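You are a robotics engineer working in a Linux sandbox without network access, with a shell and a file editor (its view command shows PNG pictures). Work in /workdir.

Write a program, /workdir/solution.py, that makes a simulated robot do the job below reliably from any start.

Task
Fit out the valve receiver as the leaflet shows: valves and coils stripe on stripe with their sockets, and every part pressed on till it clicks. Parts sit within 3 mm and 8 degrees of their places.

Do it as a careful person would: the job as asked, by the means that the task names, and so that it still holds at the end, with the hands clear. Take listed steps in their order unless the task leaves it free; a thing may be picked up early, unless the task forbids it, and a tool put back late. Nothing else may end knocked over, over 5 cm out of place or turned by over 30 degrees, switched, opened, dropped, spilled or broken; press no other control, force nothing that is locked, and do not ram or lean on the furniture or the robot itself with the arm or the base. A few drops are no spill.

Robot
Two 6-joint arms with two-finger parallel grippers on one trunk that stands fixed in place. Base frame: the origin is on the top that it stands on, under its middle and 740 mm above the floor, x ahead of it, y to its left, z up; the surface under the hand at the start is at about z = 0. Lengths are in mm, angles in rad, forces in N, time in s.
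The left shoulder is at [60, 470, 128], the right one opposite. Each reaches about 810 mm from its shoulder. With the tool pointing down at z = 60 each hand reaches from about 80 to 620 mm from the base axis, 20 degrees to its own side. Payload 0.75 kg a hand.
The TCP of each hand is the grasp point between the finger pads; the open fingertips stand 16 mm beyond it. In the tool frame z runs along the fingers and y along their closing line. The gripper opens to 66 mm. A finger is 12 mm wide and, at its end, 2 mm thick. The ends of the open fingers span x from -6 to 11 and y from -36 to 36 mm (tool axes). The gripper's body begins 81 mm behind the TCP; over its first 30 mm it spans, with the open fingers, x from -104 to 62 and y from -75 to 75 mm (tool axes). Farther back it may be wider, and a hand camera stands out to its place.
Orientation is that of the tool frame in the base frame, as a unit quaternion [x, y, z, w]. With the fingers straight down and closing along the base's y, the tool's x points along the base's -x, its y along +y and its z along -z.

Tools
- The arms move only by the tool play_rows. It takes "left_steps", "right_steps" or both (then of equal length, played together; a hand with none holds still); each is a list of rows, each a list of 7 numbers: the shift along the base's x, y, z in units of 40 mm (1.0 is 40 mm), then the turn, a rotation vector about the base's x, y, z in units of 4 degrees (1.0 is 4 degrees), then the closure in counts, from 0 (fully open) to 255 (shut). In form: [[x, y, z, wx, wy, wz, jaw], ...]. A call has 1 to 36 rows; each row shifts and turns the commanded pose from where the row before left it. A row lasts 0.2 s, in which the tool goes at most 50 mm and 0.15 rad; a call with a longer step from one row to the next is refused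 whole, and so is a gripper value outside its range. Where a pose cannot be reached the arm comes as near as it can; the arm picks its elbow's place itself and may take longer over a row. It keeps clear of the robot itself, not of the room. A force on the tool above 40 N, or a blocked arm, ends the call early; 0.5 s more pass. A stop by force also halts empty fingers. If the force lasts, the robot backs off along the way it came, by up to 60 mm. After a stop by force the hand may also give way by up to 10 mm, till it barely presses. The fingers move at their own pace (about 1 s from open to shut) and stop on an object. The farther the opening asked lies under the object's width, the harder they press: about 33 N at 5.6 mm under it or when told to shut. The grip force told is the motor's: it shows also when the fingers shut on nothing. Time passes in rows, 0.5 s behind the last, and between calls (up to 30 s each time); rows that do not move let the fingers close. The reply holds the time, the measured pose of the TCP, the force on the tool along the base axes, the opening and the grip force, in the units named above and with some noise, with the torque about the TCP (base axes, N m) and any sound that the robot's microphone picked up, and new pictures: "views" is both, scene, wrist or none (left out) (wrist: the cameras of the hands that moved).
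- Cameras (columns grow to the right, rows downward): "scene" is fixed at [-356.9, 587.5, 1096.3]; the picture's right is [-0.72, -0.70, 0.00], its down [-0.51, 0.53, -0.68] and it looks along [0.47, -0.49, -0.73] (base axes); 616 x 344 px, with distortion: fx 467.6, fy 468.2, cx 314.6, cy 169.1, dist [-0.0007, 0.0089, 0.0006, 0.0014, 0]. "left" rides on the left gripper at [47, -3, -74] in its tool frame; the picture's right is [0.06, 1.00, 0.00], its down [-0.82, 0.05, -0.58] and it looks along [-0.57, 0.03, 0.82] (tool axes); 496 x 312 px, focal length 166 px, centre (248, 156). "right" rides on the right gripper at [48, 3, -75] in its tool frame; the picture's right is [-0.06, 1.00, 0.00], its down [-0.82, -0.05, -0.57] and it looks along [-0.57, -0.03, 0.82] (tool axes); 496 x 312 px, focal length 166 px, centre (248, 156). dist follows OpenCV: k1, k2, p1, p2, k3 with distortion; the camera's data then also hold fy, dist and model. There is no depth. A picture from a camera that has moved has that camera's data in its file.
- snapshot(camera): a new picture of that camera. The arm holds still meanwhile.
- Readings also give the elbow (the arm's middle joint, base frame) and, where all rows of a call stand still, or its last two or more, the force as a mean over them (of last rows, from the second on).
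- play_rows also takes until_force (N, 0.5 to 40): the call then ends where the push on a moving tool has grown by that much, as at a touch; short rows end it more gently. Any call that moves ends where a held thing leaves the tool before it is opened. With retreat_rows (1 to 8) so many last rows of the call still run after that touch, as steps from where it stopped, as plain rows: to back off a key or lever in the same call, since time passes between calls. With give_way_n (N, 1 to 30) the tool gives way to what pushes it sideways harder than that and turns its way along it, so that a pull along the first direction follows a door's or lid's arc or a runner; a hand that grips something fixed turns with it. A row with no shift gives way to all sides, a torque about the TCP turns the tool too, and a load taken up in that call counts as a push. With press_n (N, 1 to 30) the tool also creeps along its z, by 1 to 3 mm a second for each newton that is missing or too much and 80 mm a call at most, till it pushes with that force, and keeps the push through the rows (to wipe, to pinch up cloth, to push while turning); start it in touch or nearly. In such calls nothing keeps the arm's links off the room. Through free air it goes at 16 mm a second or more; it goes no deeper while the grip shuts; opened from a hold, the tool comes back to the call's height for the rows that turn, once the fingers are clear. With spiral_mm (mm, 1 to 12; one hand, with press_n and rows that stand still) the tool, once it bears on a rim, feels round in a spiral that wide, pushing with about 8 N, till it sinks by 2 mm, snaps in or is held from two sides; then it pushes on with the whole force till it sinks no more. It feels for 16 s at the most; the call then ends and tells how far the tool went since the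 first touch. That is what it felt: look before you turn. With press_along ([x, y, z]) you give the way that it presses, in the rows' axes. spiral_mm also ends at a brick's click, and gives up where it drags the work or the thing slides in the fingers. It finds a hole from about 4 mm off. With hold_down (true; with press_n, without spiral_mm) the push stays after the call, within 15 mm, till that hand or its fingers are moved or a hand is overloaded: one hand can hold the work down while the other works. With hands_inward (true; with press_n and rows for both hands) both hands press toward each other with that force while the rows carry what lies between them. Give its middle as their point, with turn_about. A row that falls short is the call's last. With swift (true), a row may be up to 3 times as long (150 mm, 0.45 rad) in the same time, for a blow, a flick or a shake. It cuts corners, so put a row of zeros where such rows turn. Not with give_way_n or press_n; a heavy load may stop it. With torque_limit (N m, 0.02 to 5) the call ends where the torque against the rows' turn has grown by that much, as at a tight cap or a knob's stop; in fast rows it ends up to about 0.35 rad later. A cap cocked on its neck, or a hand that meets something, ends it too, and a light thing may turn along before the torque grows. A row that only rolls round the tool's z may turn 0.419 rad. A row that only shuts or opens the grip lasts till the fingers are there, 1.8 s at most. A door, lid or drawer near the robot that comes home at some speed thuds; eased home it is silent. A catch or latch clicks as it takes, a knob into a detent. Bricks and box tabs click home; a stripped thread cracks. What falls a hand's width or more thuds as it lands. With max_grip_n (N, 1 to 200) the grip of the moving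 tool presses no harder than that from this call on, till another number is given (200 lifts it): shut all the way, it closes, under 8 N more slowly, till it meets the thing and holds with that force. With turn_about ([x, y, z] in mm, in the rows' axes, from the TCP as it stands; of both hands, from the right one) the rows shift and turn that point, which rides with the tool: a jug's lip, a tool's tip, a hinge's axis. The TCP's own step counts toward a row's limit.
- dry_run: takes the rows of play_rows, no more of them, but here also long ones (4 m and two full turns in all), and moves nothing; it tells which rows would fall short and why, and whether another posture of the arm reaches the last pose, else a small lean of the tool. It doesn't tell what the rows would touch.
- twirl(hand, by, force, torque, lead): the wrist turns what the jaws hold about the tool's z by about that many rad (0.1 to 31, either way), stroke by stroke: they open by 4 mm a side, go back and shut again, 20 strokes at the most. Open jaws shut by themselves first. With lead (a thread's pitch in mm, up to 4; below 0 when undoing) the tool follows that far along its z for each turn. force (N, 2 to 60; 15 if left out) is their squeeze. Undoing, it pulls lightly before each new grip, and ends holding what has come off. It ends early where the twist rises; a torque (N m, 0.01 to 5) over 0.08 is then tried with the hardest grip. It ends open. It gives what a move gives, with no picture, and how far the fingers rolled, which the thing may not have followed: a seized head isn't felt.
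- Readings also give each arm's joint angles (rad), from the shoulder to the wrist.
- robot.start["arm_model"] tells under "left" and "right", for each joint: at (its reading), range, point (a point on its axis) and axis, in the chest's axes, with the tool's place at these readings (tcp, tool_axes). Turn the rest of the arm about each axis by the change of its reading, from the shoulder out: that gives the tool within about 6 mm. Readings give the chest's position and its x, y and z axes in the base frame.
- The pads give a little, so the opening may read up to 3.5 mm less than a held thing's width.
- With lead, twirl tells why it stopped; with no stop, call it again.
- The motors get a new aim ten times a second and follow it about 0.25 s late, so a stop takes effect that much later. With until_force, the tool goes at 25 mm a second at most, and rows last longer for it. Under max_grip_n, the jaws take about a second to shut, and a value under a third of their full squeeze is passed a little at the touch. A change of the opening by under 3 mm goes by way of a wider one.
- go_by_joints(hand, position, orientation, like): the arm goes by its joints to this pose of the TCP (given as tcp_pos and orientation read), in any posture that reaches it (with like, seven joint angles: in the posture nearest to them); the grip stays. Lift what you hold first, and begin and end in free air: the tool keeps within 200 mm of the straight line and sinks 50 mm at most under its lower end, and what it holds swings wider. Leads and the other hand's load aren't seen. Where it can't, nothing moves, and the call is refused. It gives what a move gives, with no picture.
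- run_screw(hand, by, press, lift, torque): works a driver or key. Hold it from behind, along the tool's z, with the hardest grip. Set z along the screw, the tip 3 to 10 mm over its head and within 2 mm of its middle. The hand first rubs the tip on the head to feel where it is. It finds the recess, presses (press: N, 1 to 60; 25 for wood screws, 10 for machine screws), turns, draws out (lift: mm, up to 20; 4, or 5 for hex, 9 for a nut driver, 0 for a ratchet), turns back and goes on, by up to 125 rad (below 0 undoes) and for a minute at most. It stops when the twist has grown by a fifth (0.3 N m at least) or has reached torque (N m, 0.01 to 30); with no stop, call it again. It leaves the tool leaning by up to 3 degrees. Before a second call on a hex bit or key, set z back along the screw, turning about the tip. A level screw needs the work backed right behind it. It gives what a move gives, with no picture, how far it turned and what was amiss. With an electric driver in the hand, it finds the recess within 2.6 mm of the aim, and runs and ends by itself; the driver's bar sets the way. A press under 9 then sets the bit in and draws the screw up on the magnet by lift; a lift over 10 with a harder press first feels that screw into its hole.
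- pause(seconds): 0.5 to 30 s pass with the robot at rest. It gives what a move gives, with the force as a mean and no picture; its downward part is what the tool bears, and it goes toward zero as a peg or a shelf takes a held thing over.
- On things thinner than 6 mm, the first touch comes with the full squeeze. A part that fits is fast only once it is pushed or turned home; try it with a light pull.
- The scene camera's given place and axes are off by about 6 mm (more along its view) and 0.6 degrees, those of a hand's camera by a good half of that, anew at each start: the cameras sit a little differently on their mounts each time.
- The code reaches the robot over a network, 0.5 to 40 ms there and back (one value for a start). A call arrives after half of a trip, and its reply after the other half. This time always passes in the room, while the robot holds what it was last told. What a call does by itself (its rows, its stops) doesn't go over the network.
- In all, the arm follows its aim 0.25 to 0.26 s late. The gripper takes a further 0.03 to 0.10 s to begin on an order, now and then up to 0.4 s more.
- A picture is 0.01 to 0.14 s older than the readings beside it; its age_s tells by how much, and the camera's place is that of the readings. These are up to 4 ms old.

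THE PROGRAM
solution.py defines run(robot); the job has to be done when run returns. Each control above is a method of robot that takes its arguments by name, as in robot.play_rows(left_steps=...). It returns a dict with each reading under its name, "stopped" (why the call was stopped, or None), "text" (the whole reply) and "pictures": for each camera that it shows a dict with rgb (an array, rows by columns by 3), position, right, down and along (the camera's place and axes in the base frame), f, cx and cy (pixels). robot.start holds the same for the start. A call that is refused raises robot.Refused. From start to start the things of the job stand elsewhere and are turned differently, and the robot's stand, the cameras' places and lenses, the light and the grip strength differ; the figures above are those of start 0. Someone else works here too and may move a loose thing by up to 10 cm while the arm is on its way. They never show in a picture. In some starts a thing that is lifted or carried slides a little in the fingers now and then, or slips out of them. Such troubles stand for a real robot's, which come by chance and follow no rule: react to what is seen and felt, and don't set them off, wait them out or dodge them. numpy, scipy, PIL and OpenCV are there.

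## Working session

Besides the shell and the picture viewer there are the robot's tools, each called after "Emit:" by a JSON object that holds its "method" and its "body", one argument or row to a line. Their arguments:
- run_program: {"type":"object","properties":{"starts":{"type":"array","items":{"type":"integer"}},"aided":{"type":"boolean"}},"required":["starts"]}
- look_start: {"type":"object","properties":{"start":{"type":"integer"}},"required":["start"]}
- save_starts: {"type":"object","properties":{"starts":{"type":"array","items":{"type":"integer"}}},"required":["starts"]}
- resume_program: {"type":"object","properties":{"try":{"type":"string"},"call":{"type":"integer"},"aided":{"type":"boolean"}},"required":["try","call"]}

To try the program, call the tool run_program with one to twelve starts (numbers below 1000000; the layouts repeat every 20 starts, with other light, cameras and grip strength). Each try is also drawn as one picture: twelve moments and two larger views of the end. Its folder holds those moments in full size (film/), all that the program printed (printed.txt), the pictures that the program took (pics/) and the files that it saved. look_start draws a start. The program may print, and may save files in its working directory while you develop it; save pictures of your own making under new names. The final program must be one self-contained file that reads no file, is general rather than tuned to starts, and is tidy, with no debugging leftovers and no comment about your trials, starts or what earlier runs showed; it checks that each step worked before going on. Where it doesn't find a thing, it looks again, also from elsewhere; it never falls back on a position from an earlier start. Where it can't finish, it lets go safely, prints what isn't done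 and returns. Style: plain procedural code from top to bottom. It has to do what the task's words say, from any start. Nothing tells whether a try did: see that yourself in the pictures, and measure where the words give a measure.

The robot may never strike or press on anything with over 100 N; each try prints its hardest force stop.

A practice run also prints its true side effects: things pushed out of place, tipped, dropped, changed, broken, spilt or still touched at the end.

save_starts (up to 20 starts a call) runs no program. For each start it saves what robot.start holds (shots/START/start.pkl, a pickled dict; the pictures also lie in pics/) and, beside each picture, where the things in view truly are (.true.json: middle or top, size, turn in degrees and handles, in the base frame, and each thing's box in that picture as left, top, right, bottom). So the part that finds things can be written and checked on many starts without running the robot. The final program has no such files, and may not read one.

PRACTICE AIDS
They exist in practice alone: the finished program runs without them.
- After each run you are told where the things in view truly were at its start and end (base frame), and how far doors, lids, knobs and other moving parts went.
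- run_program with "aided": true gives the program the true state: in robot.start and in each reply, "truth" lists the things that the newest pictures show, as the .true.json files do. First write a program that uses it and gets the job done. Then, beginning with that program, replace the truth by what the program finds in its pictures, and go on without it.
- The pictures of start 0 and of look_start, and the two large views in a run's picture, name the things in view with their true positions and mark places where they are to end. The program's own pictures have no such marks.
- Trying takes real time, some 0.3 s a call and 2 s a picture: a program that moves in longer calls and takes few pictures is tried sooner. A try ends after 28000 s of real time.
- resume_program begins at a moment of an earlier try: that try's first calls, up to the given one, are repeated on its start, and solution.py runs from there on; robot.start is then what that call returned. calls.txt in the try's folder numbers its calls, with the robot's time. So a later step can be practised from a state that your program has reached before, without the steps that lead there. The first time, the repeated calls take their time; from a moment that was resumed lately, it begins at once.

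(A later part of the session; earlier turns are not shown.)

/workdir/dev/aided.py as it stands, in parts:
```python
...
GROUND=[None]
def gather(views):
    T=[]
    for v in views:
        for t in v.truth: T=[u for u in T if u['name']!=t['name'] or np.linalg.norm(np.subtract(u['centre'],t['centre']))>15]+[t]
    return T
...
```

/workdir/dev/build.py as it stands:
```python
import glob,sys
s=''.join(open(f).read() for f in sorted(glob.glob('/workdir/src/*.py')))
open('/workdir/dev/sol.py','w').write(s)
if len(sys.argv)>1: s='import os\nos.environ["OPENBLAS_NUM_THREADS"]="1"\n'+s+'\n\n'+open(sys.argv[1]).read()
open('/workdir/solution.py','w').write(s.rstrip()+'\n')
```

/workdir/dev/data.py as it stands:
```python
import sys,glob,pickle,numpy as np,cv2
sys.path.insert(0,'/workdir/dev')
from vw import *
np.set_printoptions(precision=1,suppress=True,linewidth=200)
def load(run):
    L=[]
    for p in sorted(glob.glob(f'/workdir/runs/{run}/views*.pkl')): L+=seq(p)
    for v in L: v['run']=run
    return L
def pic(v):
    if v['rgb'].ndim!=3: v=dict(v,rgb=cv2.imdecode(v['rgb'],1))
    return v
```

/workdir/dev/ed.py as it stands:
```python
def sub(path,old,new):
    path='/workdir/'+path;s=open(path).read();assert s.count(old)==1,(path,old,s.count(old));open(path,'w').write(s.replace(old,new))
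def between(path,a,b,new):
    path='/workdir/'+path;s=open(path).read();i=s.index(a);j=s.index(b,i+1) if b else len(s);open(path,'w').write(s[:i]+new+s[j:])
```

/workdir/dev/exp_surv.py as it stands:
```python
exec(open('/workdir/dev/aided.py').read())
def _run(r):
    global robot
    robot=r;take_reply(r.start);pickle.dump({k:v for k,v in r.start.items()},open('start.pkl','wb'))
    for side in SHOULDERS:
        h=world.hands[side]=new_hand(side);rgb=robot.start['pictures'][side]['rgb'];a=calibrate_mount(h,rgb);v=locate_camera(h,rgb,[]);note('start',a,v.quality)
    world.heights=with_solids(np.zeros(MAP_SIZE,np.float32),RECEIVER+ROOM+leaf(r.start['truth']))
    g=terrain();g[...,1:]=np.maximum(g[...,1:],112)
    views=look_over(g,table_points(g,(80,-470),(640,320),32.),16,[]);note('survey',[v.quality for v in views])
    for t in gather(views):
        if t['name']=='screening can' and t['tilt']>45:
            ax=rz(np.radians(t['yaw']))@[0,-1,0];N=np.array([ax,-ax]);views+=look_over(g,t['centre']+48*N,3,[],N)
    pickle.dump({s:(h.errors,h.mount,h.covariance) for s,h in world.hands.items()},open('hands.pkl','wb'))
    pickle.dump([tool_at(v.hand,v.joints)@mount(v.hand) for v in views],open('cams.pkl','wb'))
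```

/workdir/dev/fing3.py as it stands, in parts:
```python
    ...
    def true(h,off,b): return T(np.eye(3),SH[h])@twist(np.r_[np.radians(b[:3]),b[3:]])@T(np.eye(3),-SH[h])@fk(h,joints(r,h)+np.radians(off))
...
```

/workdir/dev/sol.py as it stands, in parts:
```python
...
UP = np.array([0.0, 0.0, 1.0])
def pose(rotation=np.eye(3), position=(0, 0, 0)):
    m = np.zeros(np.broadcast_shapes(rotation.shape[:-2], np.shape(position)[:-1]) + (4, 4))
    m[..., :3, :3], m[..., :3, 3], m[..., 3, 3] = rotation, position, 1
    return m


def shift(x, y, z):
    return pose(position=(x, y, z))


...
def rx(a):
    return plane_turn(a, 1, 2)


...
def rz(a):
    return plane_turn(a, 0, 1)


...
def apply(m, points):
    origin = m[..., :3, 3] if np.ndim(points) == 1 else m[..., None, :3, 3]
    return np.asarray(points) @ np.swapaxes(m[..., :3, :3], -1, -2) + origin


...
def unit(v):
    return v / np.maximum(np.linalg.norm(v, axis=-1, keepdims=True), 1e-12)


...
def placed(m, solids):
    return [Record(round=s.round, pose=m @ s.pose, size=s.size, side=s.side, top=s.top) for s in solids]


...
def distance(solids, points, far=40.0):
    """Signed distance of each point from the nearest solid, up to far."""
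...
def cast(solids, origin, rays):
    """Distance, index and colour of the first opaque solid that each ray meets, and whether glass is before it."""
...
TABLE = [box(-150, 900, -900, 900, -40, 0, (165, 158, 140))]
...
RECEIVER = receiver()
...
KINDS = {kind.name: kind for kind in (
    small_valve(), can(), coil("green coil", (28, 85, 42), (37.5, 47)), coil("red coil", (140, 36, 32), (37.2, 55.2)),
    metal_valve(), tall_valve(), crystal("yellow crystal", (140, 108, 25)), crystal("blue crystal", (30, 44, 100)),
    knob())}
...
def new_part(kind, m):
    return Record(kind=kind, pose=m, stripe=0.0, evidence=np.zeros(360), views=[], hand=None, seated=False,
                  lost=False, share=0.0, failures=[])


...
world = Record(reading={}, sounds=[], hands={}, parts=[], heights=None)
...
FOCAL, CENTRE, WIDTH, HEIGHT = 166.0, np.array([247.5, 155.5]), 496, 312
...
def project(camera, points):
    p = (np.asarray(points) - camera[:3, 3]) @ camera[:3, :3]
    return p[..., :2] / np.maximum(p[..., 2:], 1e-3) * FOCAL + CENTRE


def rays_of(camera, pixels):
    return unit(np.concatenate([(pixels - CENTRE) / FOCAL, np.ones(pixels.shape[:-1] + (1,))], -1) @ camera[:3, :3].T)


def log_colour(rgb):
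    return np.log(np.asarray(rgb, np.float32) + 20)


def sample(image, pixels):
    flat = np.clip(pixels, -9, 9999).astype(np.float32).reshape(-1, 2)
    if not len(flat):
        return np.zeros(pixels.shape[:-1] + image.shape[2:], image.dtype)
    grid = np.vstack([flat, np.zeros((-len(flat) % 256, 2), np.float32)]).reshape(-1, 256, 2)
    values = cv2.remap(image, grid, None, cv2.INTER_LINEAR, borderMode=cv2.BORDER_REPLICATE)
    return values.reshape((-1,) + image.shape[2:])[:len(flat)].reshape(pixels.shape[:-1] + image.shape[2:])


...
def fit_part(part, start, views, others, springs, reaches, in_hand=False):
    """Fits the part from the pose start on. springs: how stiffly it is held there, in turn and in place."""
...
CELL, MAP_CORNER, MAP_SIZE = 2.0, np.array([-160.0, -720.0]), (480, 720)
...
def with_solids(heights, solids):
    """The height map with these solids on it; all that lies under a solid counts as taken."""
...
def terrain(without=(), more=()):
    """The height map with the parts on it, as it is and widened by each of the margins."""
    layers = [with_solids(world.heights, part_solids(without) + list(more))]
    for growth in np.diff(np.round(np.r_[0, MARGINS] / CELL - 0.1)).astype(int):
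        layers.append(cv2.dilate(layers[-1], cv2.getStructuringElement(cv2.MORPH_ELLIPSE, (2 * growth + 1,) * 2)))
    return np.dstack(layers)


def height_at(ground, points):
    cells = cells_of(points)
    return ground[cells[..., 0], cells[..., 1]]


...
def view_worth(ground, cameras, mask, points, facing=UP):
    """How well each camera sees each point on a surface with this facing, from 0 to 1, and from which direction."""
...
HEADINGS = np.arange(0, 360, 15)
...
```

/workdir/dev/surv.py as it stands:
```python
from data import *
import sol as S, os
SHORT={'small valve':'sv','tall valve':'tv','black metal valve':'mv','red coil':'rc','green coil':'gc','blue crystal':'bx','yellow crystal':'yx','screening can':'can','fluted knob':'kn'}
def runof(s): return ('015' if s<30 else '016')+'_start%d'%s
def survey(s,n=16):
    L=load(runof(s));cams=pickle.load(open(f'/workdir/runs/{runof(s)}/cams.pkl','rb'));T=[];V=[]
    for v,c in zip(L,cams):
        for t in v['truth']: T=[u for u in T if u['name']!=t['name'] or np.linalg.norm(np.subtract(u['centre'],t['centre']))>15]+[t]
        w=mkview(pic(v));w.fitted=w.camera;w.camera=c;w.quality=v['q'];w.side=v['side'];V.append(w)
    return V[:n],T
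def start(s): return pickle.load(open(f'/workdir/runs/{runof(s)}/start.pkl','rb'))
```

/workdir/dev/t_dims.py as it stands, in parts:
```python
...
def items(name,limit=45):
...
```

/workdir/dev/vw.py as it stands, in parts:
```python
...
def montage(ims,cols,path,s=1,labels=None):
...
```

View /workdir/v/sc.png

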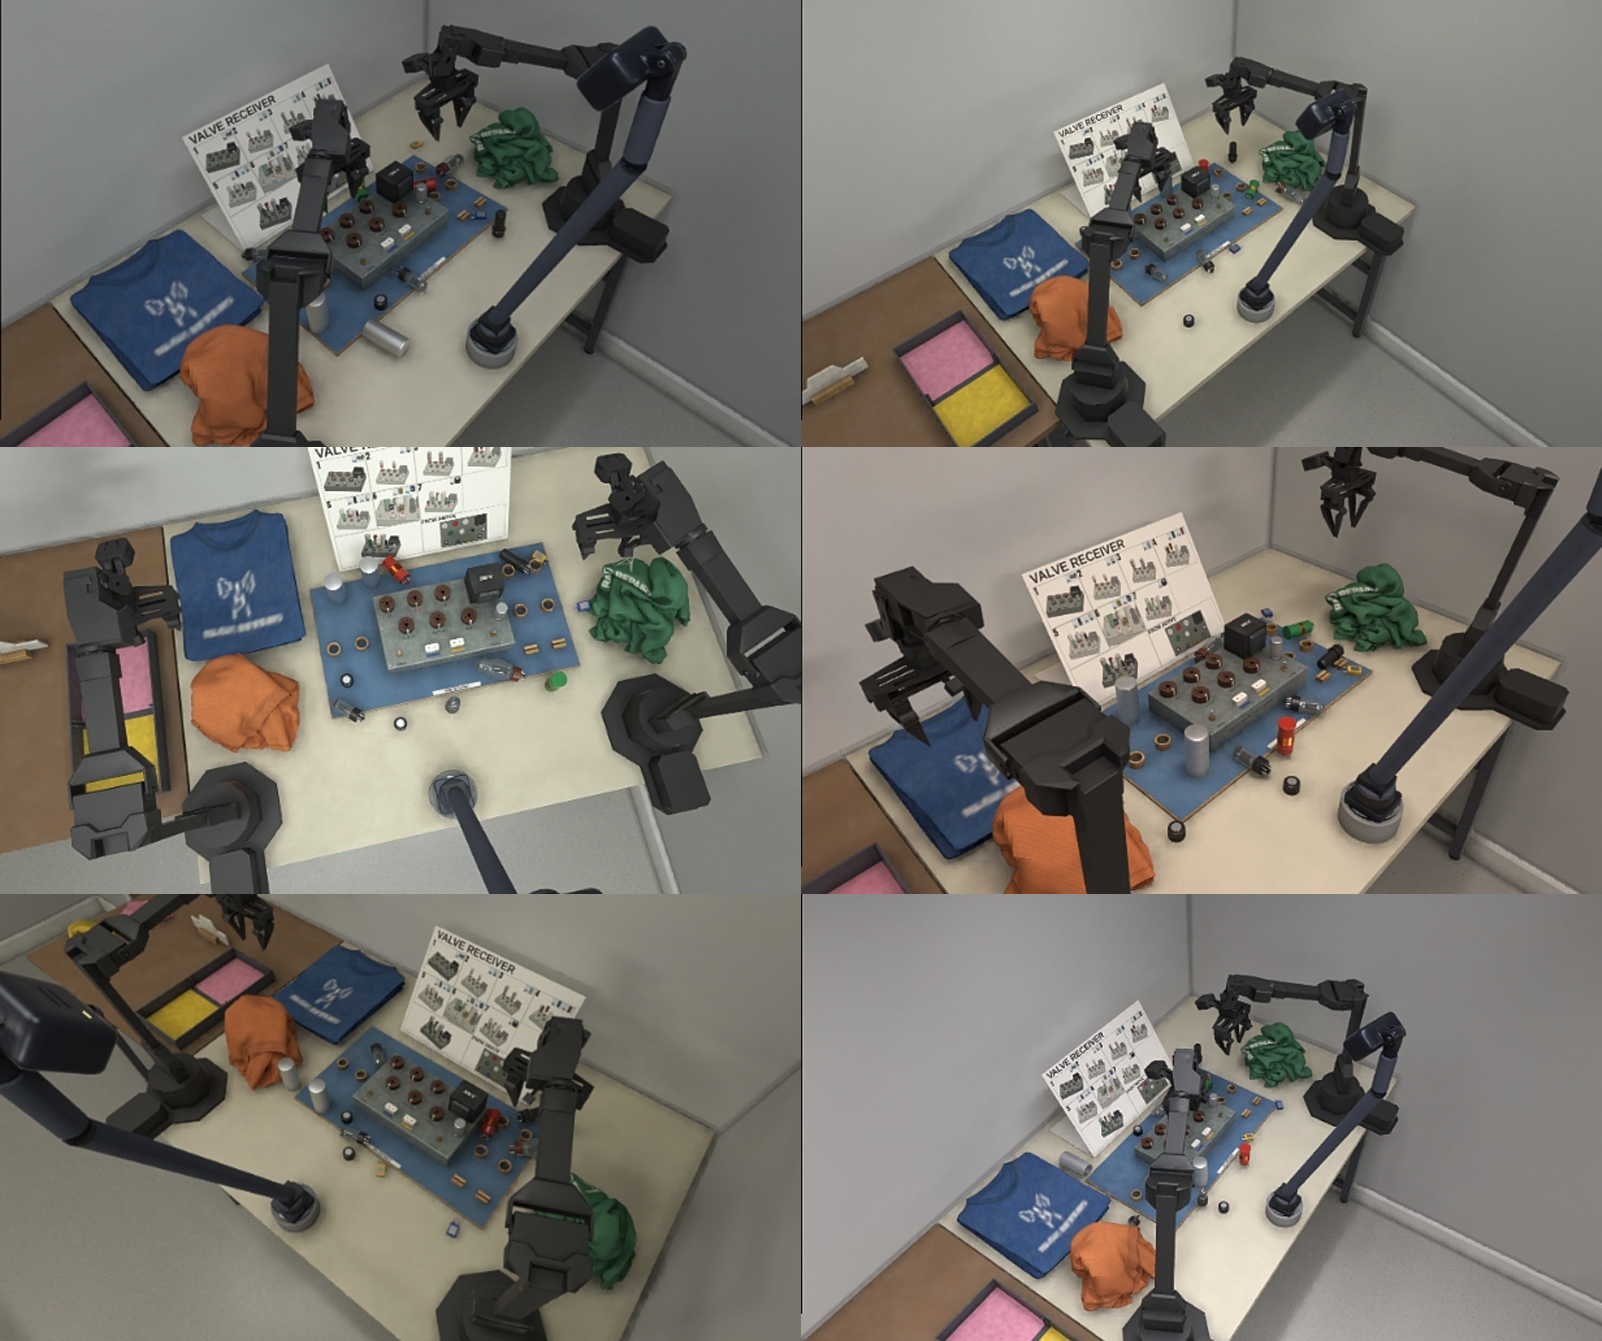

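```bash
cd /workdir; python3 dev/build.py dev/exp_surv.py; cat > dev/mktrue.py <<'E'
import os;os.environ['OPENBLAS_NUM_THREADS']='1'
from surv import *
from sol import *
cv2.setNumThreads(1)
out={}
for s in range(20,40):
    V,T=survey(s);P=[]
    world.parts=[];world.heights=with_solids(np.zeros(MAP_SIZE,np.float32),RECEIVER);G=terrain()
    for t in T:
        if t['name'] not in KINDS: continue
        k=KINDS[t['name']];best=None
        W=sorted(V,key=lambda v:-view_worth(G,v.camera[None],v.mask,np.array([t['centre']],float)+[0,0,10])[0][0,0])[:4]
        for dy in ((0,90,180,270) if t['tilt']>45 else (0,)):
            a=rz(np.radians(t['yaw']+dy))@rx(np.radians(t['tilt']));p=new_part(k,pose(a,np.array(t['centre'])-a[:,2]*k.length/2))
            m,sh=fit_part(p,p.pose,W,RECEIVER+TABLE,(300,300,60,.5,.5,.5),(4,3,2,1.5));sc=sh.mean()+.04*(dy==0)
            if best is None or sc>best[0]: best=(sc,m,dy,sh)
        P.append((k.name,best[1],best[3],best[2],t))
    out[s]=P
    print(s,' '.join('%s:%.2f%s'%(SHORT[n],sh.mean(),'/dy%d'%dy if dy else '')+('!%.0f'%e if e>3 else '') for n,m,sh,dy,t in sorted(P,key=lambda p:p[0]) for e in [np.linalg.norm(apply(m,UP*KINDS[n].length/2)-t['centre'])]),flush=True)
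pickle.dump(out,open('/workdir/dev/true.pkl','wb'))
E
time python3 dev/mktrue.py
```

```text
20 mv:0.62 bx:0.33 kn:0.59 kn:0.70 gc:0.34 rc:0.30 can:0.67 can:0.70 sv:0.28 sv:0.57 tv:0.16/dy90 yx:0.33/dy180
21 mv:0.55 bx:0.44 kn:0.66 kn:0.72 gc:0.51 rc:0.52 can:0.59 can:0.52 sv:0.65 sv:0.56 tv:0.54 yx:0.40/dy180
22 mv:0.68 bx:0.55 kn:0.61 kn:0.34 gc:0.55 rc:0.55 can:0.55 can:0.61 sv:0.52 sv:0.50 tv:0.49/dy90 yx:0.49
23 mv:0.60 bx:0.46 kn:0.51 kn:0.65 gc:0.45 rc:0.47 can:0.62 can:0.50 sv:0.49 sv:0.56 tv:0.22/dy180 yx:0.36
24 mv:0.59 bx:0.51 kn:0.68 kn:0.30 gc:0.40 rc:0.56 can:0.67 can:0.62 sv:0.65 sv:0.64 tv:0.33/dy90 yx:0.35
25 mv:0.72 bx:0.65/dy180 kn:0.71 kn:0.69 gc:0.42 rc:0.45 can:0.66 can:0.68 sv:0.59!3 sv:0.56 tv:0.48 yx:0.47/dy180
26 mv:0.61 bx:0.60 kn:0.57 kn:0.58 gc:0.33 rc:0.45!3 can:0.51 can:0.41 sv:0.56 sv:0.53 tv:0.46/dy180 yx:0.37
27 mv:0.26 bx:0.53!3 kn:0.57 kn:0.69 gc:0.46!3 rc:0.51 can:0.62 can:0.57 sv:0.62 sv:0.65 tv:0.55/dy90 yx:0.54
28 mv:0.56 bx:0.65 kn:0.53 kn:0.60 gc:0.50!3 rc:0.43 can:0.68 can:0.53 sv:0.58 sv:0.63 tv:0.45/dy90 yx:0.38
29 mv:0.69 bx:0.42 kn:0.65 kn:0.60 gc:0.31 rc:0.54 can:0.44 can:0.61 sv:0.63 sv:0.46 tv:0.42/dy90 yx:0.45
30 mv:0.62 bx:0.56 kn:0.74!3 kn:0.59 gc:0.51/dy180 rc:0.60 can:0.64 can:0.70 sv:0.64 sv:0.61 tv:0.55/dy90 yx:0.43
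31 mv:0.61 bx:0.58 kn:0.58 kn:0.57 gc:0.50 rc:0.52 can:0.52 can:0.57 sv:0.59 sv:0.57 tv:0.49/dy90 yx:0.38
32 mv:0.61 bx:0.64/dy180 kn:0.63!3 kn:0.64 gc:0.41 rc:0.43 can:0.59 can:0.65 sv:0.63/dy270 sv:0.45/dy180 tv:0.36 yx:0.43/dy180
33 mv:0.57 bx:0.31 kn:0.68 kn:0.70!3 gc:0.46 rc:0.53 can:0.65 can:0.67 sv:0.56 sv:0.55 tv:0.41/dy270 yx:0.43
34 mv:0.52 bx:0.59/dy180!3 kn:0.66 kn:0.71 gc:0.45 rc:0.54 can:0.66 can:0.67 sv:0.71/dy270 sv:0.62 tv:0.59/dy180!3 yx:0.40
35 mv:0.56 bx:0.57 kn:0.70 kn:0.69 gc:0.42 rc:0.54 can:0.74 can:0.65 sv:0.64 sv:0.67/dy180 tv:0.55/dy180 yx:0.38
36 mv:0.56 bx:0.67!3 kn:0.60 kn:0.56 gc:0.60!3 rc:0.45/dy180 can:0.59!3 can:0.66 sv:0.47 sv:0.62 tv:0.41/dy90 yx:0.46/dy180
37 mv:0.54 bx:0.51 kn:0.67 kn:0.52 gc:0.57 rc:0.47 can:0.60 can:0.71 sv:0.45!4 sv:0.60 tv:0.46/dy90 yx:0.51!4
38 mv:0.49 bx:0.57 kn:0.49 kn:0.51 gc:0.54!5 rc:0.37 can:0.62 can:0.53 sv:0.49 sv:0.46 tv:0.45/dy90 yx:0.29
39 mv:0.70 bx:0.49 kn:0.57!3 kn:0.54 gc:0.45 rc:0.51 can:0.52 can:0.61 sv:0.40/dy180 sv:0.58 tv:0.50/dy90 yx:0.43
real	0m36.005s
user	0m35.614s
sys	0m0.166s
```

```bash
cd /workdir; cat > dev/t_mat.py <<'E'
import os;os.environ['OPENBLAS_NUM_THREADS']='1'
from surv import *
from sol import *
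from collections import defaultdict
TR=pickle.load(open('/workdir/dev/true.pkl','rb'));D=defaultdict(list)
px=np.stack(np.meshgrid(np.arange(0,496.,2),np.arange(0,312.,2)),-1).reshape(-1,2)
for s in range(20,40,2):
    V,T=survey(s)
    so=[];names=[]
    for n,m,sh,dy,t in TR[s]:
        if sh.mean()>.4:
            for i,x in enumerate(placed(m,KINDS[n].solids)): so.append(x);names.append(SHORT[n])
    for v in V:
        o=v.camera[:3,3];rays=rays_of(v.camera,px);d,i,c,g=cast(so+RECEIVER+TABLE,o,rays);P=o+rays*np.minimum(d,2000)[:,None]
        im=sample(cv2.GaussianBlur(v.image,(0,0),.7),px);ok=(sample(v.mask,px)<.1)&(d<450)
        k=len(so);area=ok&(P[:,0]>100)&(P[:,0]<560)&(P[:,1]>-420)&(P[:,1]<260)
        bg=area&((i==k)|(i==k+len(RECEIVER)))
        if bg.sum()<200: continue
        r=np.log(im[bg]+1)-np.log(c[bg]+1);lum=r.mean(1);gain=np.exp(np.median(r-lum[:,None],0)+np.percentile(lum,70))
        im=im/gain
        key=c@[1,1e3,1e6]+i*1e9;K=key.reshape(156,248);inner=(cv2.erode(K,np.ones((3,3)))==cv2.dilate(K,np.ones((3,3)))).ravel()
        for kk in np.unique(key[ok&inner]):
            sel=ok&inner&(key==kk);j=np.nonzero(sel)[0][0]
            if i[j]>=k: sel&=area
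            nm=names[i[j]] if 0<=i[j]<k else 'bg'
            if sel.any() and (nm!='bg' or i[j] in(k,k+1,k+len(RECEIVER))): D[nm,tuple(int(x) for x in c[j])].append(im[sel][::1 if nm!='bg' else 20])
for (nm,c),L in sorted(D.items()):
    X=np.vstack(L)
    if len(X)<60: continue
    s=X.sum(1)/sum(c);r=log_colour(X)-log_colour(s[:,None]*np.array(c));ch=r-r.mean(1,keepdims=True)
    print(nm,c,len(X),'med',np.median(X,0),'s',' '.join('%.2f'%x for x in np.percentile(s,[3,15,50,85,97])),'chroma dev',' '.join('%.3f'%x for x in np.percentile(np.linalg.norm(ch,axis=1),[50,80,95])))
E
time python3 dev/t_mat.py
```

```text
bg (54, 60, 61) 1318 med [38.8 44.2 45.9] s 0.42 0.54 0.73 1.04 1.21 chroma dev 0.032 0.059 0.091
bg (58, 80, 100) 21783 med [57.7 77.1 95.4] s 0.48 0.77 0.97 1.10 1.19 chroma dev 0.022 0.044 0.073
bg (80, 96, 107) 91 med [65.7 73.4 76.2] s 0.59 0.67 0.76 0.88 1.17 chroma dev 0.073 0.100 0.116
bg (98, 103, 99) 7721 med [90.2 96.6 93.6] s 0.57 0.73 0.93 1.25 1.42 chroma dev 0.030 0.040 0.049
bg (145, 142, 131) 68 med [91.7 95.6 89.3] s 0.45 0.52 0.66 0.92 1.00 chroma dev 0.050 0.068 0.074
bg (165, 158, 140) 29010 med [151.5 148.  131.7] s 0.40 0.72 0.93 1.02 1.06 chroma dev 0.013 0.040 0.061
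bx (30, 44, 100) 230 med [35.3 49.4 82.1] s 0.28 0.48 0.96 1.26 1.47 chroma dev 0.173 0.258 0.332
bx (125, 125, 125) 482 med [112.4 116.9 113.2] s 0.65 0.75 0.92 1.45 1.74 chroma dev 0.029 0.037 0.045
can (125, 125, 125) 40492 med [94.2 97.2 94.5] s 0.41 0.50 0.76 1.22 1.66 chroma dev 0.051 0.162 0.251
gc (28, 85, 42) 5040 med [37.  83.4 48.3] s 0.53 0.76 1.09 1.47 1.96 chroma dev 0.156 0.284 0.412
gc (100, 50, 18) 247 med [55.8 26.2  7.9] s 0.38 0.44 0.53 0.79 1.96 chroma dev 0.110 0.176 0.243
kn (32, 31, 30) 1029 med [28.2 27.1 23.9] s 0.29 0.43 0.84 1.52 2.18 chroma dev 0.067 0.113 0.227
kn (140, 140, 138) 663 med [173.8 179.9 180.8] s 0.79 0.89 1.28 1.45 1.56 chroma dev 0.032 0.048 0.059
mv (32, 31, 30) 6551 med [33.  33.3 32.3] s 0.56 0.75 1.06 1.85 2.79 chroma dev 0.040 0.064 0.084
rc (100, 50, 18) 951 med [65.5 30.2  9.4] s 0.35 0.47 0.63 1.31 1.80 chroma dev 0.101 0.171 0.253
rc (140, 36, 32) 4006 med [122.1  40.1  32.9] s 0.22 0.63 0.94 1.29 1.63 chroma dev 0.170 0.348 0.536
sv (32, 31, 30) 3096 med [35.2 34.8 33.6] s 0.49 0.77 1.11 2.02 2.89 chroma dev 0.034 0.059 0.091
sv (60, 62, 63) 116 med [67. 72. 72.] s 0.74 0.79 1.14 1.64 2.51 chroma dev 0.032 0.063 0.147
sv (65, 66, 65) 304 med [52.6 55.4 55.2] s 0.56 0.70 0.83 0.95 1.44 chroma dev 0.031 0.044 0.051
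sv (67, 69, 69) 1205 med [59.4 62.6 63.3] s 0.66 0.79 0.90 1.12 1.76 chroma dev 0.019 0.037 0.048
sv (82, 85, 85) 185 med [56.4 58.5 56.7] s 0.55 0.60 0.68 0.81 1.19 chroma dev 0.021 0.036 0.049
tv (60, 62, 63) 187 med [68.5 72.8 72.6] s 0.75 0.89 1.15 1.57 2.60 chroma dev 0.028 0.055 0.153
tv (67, 69, 69) 2382 med [60.  64.2 65.1] s 0.71 0.81 0.92 1.11 1.70 chroma dev 0.032 0.042 0.051
tv (75, 36, 28) 1506 med [66.7 42.1 33. ] s 0.42 0.72 1.03 1.43 2.20 chroma dev 0.170 0.316 0.477
tv (82, 85, 85) 216 med [57.  60.8 60.9] s 0.54 0.62 0.71 0.94 1.71 chroma dev 0.020 0.037 0.052
tv (91, 69, 64) 129 med [53.9 54.4 52.7] s 0.58 0.66 0.72 0.78 0.83 chroma dev 0.179 0.211 0.229
tv (103, 105, 102) 204 med [75.4 79.7 77.9] s 0.51 0.64 0.75 0.88 1.22 chroma dev 0.026 0.040 0.052
yx (125, 125, 125) 186 med [110.7 112.9 108.2] s 0.48 0.64 0.88 1.53 1.93 chroma dev 0.034 0.063 0.237
yx (140, 108, 25) 178 med [131.3 107.5  37.6] s 0.52 0.68 1.01 1.22 1.30 chroma dev 0.205 0.294 0.500
real	0m5.287s
user	0m5.111s
sys	0m0.145s
```

```bash
cd /workdir; cat > src/57_finding.py <<'E'
# ---------------------------------------------------------------- finding the parts

PITCH, LEVELS = 4.0, np.array([0.0, 7, 16, 24, 36, 50, 64, 78])
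PIXELS = np.stack(np.meshgrid(np.arange(WIDTH), np.arange(HEIGHT)), -1).astype(float)


def unlikeness(image, expected, darkest, brightest, palest, tolerance):
    """How far each pixel is from the expected colour, which may be shaded, lit or paled within these limits."""
    expected = np.asarray(expected, np.float32)
    wanted = log_colour(expected * np.clip(image.sum(-1) / expected.sum(-1), darkest, brightest)[..., None])
    logs = log_colour(image)
    tone, wanted_tone = logs - logs.mean(-1, keepdims=True), wanted - wanted.mean(-1, keepdims=True)
    strength = np.clip((tone * wanted_tone).sum(-1) / ((wanted_tone ** 2).sum(-1) + 1e-6), palest, 2 - palest)
    off_tone = ((tone - strength[..., None] * wanted_tone) ** 2).sum(-1)
    return np.log1p(((logs - wanted).mean(-1) ** 2 / 9 + off_tone) / tolerance ** 2)


def set_against(view, solids):
    """Notes in the view its white-balanced picture, how far the known solids are, and where it shows something else."""
    rays = rays_of(view.camera, PIXELS[::2, ::2].reshape(-1, 2) + 0.5)
    depth, _, colour, _ = cast(solids, view.camera[:3, 3], rays)
    half = (HEIGHT // 2, WIDTH // 2, -1)
    view.depth = cv2.resize(np.float32(np.minimum(depth, 2000)).reshape(half), (WIDTH, HEIGHT))
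    expected = cv2.GaussianBlur(cv2.resize(np.float32(colour).reshape(half), (WIDTH, HEIGHT)), (0, 0), 0.8)
    image = cv2.GaussianBlur(view.image, (0, 0), 0.6)
    ratio = np.log((image + 1) / (expected + 1))[(view.mask == 0) & (view.depth < 500)]
    tones = ratio - ratio.mean(1, keepdims=True)
    plain = np.argsort(np.abs(tones).sum(1))[:len(tones) // 2]
    view.balanced = image / np.exp(np.median(tones[plain], 0) + np.percentile(ratio[plain].mean(1), 70))
    logs, patch = log_colour(expected), np.ones((3, 3))
    busy = (cv2.dilate(logs, patch) - cv2.erode(logs, patch)).max(2)
    view.strange = unlikeness(view.balanced, expected, 0.55, 1.2, 0.9, 0.035 + 0.5 * busy)


def likeness_image(view, colour):
    """How much more each pixel looks like this colour than like the background."""
    vivid = np.std(log_colour(colour))
    misfit = unlikeness(view.balanced, colour, 0.5, 1.9, 0.55, 0.035 + 0.15 * vivid)
    return np.clip(np.minimum(view.strange, 3) - misfit, -1.5, 2)


def gather(views, images, points):
    """For each point the weighted mean of what the views' images hold where they show it, and the sum of weights."""
    total, weights = 0, 0
    for view, image in zip(views, images):
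        pixels, back = project(view.camera, points), view.camera[:3, 3] - points
        far = np.linalg.norm(back, axis=-1)
        weight = (1 - sample(view.mask, pixels)) * (sample(view.depth, pixels) > far - 6) * (back @ view.camera[:3, 2] < 0)
        weight = np.float32(weight * np.minimum(250 / far, 1.2) ** 2 * np.clip(back[..., 2] / far / 0.3 - 1.3, 0, 1))
        total, weights = total + sample(image, pixels) * weight[..., None], weights + weight
    return total / (weights[..., None] + 0.4), weights


def probes(kind, rotation):
    """Points in and round a part that is turned so, from its middle: their places, weights and colours."""
    step = kind.widest / 5.3
    x, z = (a.ravel() for a in np.meshgrid(np.arange(-5, 6) * step, np.arange(kind.length + 10, 0, -step)))
    points = np.vstack([np.outer(x, side) + np.outer(z, UP) for side in np.eye(3)[:2] if abs(side @ rotation[2]) < 0.5])
    gap = distance([s for s in kind.solids if s.size.min() > 1], points)
    inside, around = points[gap < -0.5], points[(gap > 7) & (gap < 7 + step)]
    sight = unit(rotation[2] + [0, 0.35, 0])
    colours = [tuple(cast(kind.solids, p + 200 * sight, -sight[None])[2][0]) for p in inside]
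    colours += [colours[np.linalg.norm(inside - p, axis=1).argmin()] for p in around]
    weights = np.r_[np.full(len(inside), 1 / len(inside)), np.full(len(around), -0.9 / len(around))]
    return (np.vstack([inside, around]) - UP * kind.length / 2) @ rotation.T, weights, colours


def attitudes(kind):
    """The ways in which a part may rest: its turn, and the height of its middle."""
    spins = rz(np.radians(HEADINGS))
    upright = [(spin, kind.length / 2) for spin in spins[:12 if kind.turn_step == 90 else 1]]
    return upright + [(spin @ rx(np.pi / 2), kind.lying) for spin in spins]


def likely_poses(kinds, views, places, floor):
    """For each kind, the poses at which the views' colours speak most for such a part, with their merit."""
    layouts = {kind.name: [(rotation, height, *probes(kind, rotation)) for rotation, height in attitudes(kind)]
               for kind in kinds}
    colours = sorted({colour for layout in layouts.values() for way in layout for colour in way[4]})
    images = [np.dstack([likeness_image(view, colour) for colour in colours]) for view in views]
    volume = gather(views, images, places + (floor + LEVELS[:, None, None])[..., None] * UP)[0]
    volume = np.pad(np.moveaxis(volume, -1, 0), [(0, 0), (0, 0), (20, 20), (20, 20)])
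    found = []
    for kind in kinds:
        merits = np.zeros((len(layouts[kind.name]),) + floor.shape, np.float32)
        for merit, (_, height, points, weights, shades) in zip(merits, layouts[kind.name]):
            for point, weight, shade in zip(points, weights, shades):
                i, j = np.rint(point[:2] / PITCH).astype(int) + 20
                layer = volume[colours.index(shade), np.abs(LEVELS - height - point[2]).argmin()]
                merit += weight * np.maximum(layer[i:i + floor.shape[0], j:j + floor.shape[1]], -9 * (weight > 0))
        for _ in range(8):
            way, i, j = np.unravel_index(merits.argmax(), merits.shape)
            rotation, height = layouts[kind.name][way][:2]
            middle = places[i, j] + UP * (floor[i, j] + height)
            found.append((kind, pose(rotation, middle) @ shift(0, 0, -kind.length / 2), merits.max()))
            merits[:, np.linalg.norm(places - places[i, j], axis=2) < 0.45 * kind.length + 8] = -9
    return found
E
python3 - <<'E'
import sys;sys.path.insert(0,'/workdir/dev')
from ed import *
sub('src/40_cameras.py','''    values = cv2.remap(image, grid, None, cv2.INTER_LINEAR, borderMode=cv2.BORDER_REPLICATE)
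''','''    values = cv2.remap(image, grid, None, cv2.INTER_LINEAR, borderMode=cv2.BORDER_REPLICATE)
''')
E
sed -i 's/^def gather(views):/def gather_truth(views):/; s/gather(views)/gather_truth(views)/g' dev/aided.py dev/exp_surv.py
python3 dev/build.py dev/exp_surv.py; cat > dev/t_find.py <<'E'
import os;os.environ['OPENBLAS_NUM_THREADS']='1'
from surv import *
from sol import *
import time
cv2.setNumThreads(1)
for s in map(int,sys.argv[1:]):
    V,T=survey(s);t0=time.time()
    for v in V: set_against(v,RECEIVER+TABLE)
    t1=time.time()
    X,Y=np.meshgrid(np.arange(60,660,PITCH),np.arange(-520,360,PITCH),indexing='ij');places=np.dstack([X,Y,0*X])
    h=height_at(with_solids(np.zeros(MAP_SIZE,np.float32),RECEIVER[:2]),places);floor=np.where(h>20,h,cv2.GaussianBlur(np.minimum(h,9),(0,0),2.5))
    F=likely_poses(list(KINDS.values()),V,places,floor)
    print(s,'%.1f %.1f'%(t1-t0,time.time()-t1),end=' ')
    for n,k in KINDS.items():
        C=[t['centre'] for t in T if t['name']==n];txt=[];hit=0
        for kk,m,me in F:
            if kk is k:
                e=min(np.linalg.norm(apply(m,UP*k.length/2)-c) for c in C);hit+=e<14
                txt.append('%.1f%s'%(me,'*%d'%e if e<14 else ''))
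        last=max([i for i,t in enumerate(txt) if '*' in t]+[0])
        print(SHORT[n]+('' if hit>=len(C) else 'MISS'),*txt[:last+2],end=' | ')
    print(flush=True)
E
time python3 dev/t_find.py 20 21 23 26
```

```text
20 1.1 9.0 sv 1.3*8 1.1 1.1 1.1 0.9 0.8*5 0.8 | can 0.9*7 0.8*5 0.6 | gc 1.1*2 1.0 | rc 1.5*5 1.0 | mv 1.4*4 1.0 | tv 1.2*3 0.9 | yxMISS 1.0 0.9 | bxMISS 1.0 0.9 | knMISS 1.6 1.5 | 
21 1.0 8.8 sv 1.6*2 1.5*2 1.2 | canMISS 0.9*6 0.8 | gc 1.0*3 0.9 | rc 1.3*6 1.0 | mv 1.4 1.4 1.2*1 1.1 | tv 1.2*2 1.0 | yxMISS 1.2 1.2 | bx 1.2 1.2 1.1 1.1 0.9 0.9 0.9*1 0.8 | knMISS 1.6 1.5 | 
23 1.0 8.8 sv 1.3*3 1.1 1.0 1.0*6 0.9 | can 1.0*3 0.6 0.5 0.5*4 0.4 | gc 1.2*1 0.9 | rc 1.0*4 1.0 | mv 1.3*4 1.2 | tv 1.0*7 0.9 | yxMISS 1.1 1.0 | bx 1.1 1.0*4 1.0 | knMISS 1.5 1.4 | 
26 1.0 8.9 sv 1.1 1.0 1.0*4 0.7 0.7 0.7*5 0.6 | can 0.9 0.8*11 0.7 0.4*8 0.3 | gc 1.3*8 0.9 | rc 1.5*2 0.9 | mv 1.3*3 1.0 | tv 1.0 0.8*3 0.7 | yxMISS 0.9 0.9 | bxMISS 0.9 0.8 | knMISS 1.6 1.5 | 
real	0m40.013s
user	0m38.702s
sys	0m0.800s
```

```bash
cd /workdir; cat > dev/t_maps.py <<'E'
import os;os.environ['OPENBLAS_NUM_THREADS']='1'
from surv import *
from sol import *
ims=[]
for s in map(int,sys.argv[1:]):
    V,T=survey(s)
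    for v in V: set_against(v,RECEIVER+TABLE)
    X,Y=np.meshgrid(np.arange(0,720,PITCH),np.arange(-600,480,PITCH),indexing='ij');places=np.dstack([X,Y,0*X])
    h=height_at(with_solids(np.zeros(MAP_SIZE,np.float32),RECEIVER[:2]),places);floor=np.where(h>20,h,cv2.GaussianBlur(np.minimum(h,9),(0,0),2.5))
    P=places+(floor+8)[...,None]*UP
    a,w=gather(V,[np.dstack([v.balanced,np.minimum(v.strange,3),v.strange<1.1]) for v in V],P);a*=((w+.4)/(w+1e-3))[...,None]
    g=lambda x:np.dstack([np.clip(x*255,0,255)]*3)
    ims+=[np.uint8(x[::-1,::-1]) for x in (np.clip(a[...,:3]*1.3,0,255),g(a[...,3]/3),g(w/5))]
montage(ims,3,'/workdir/v/m.png',2.3)
E
python3 dev/t_maps.py 20 26 39
```

```text
(no output)
```

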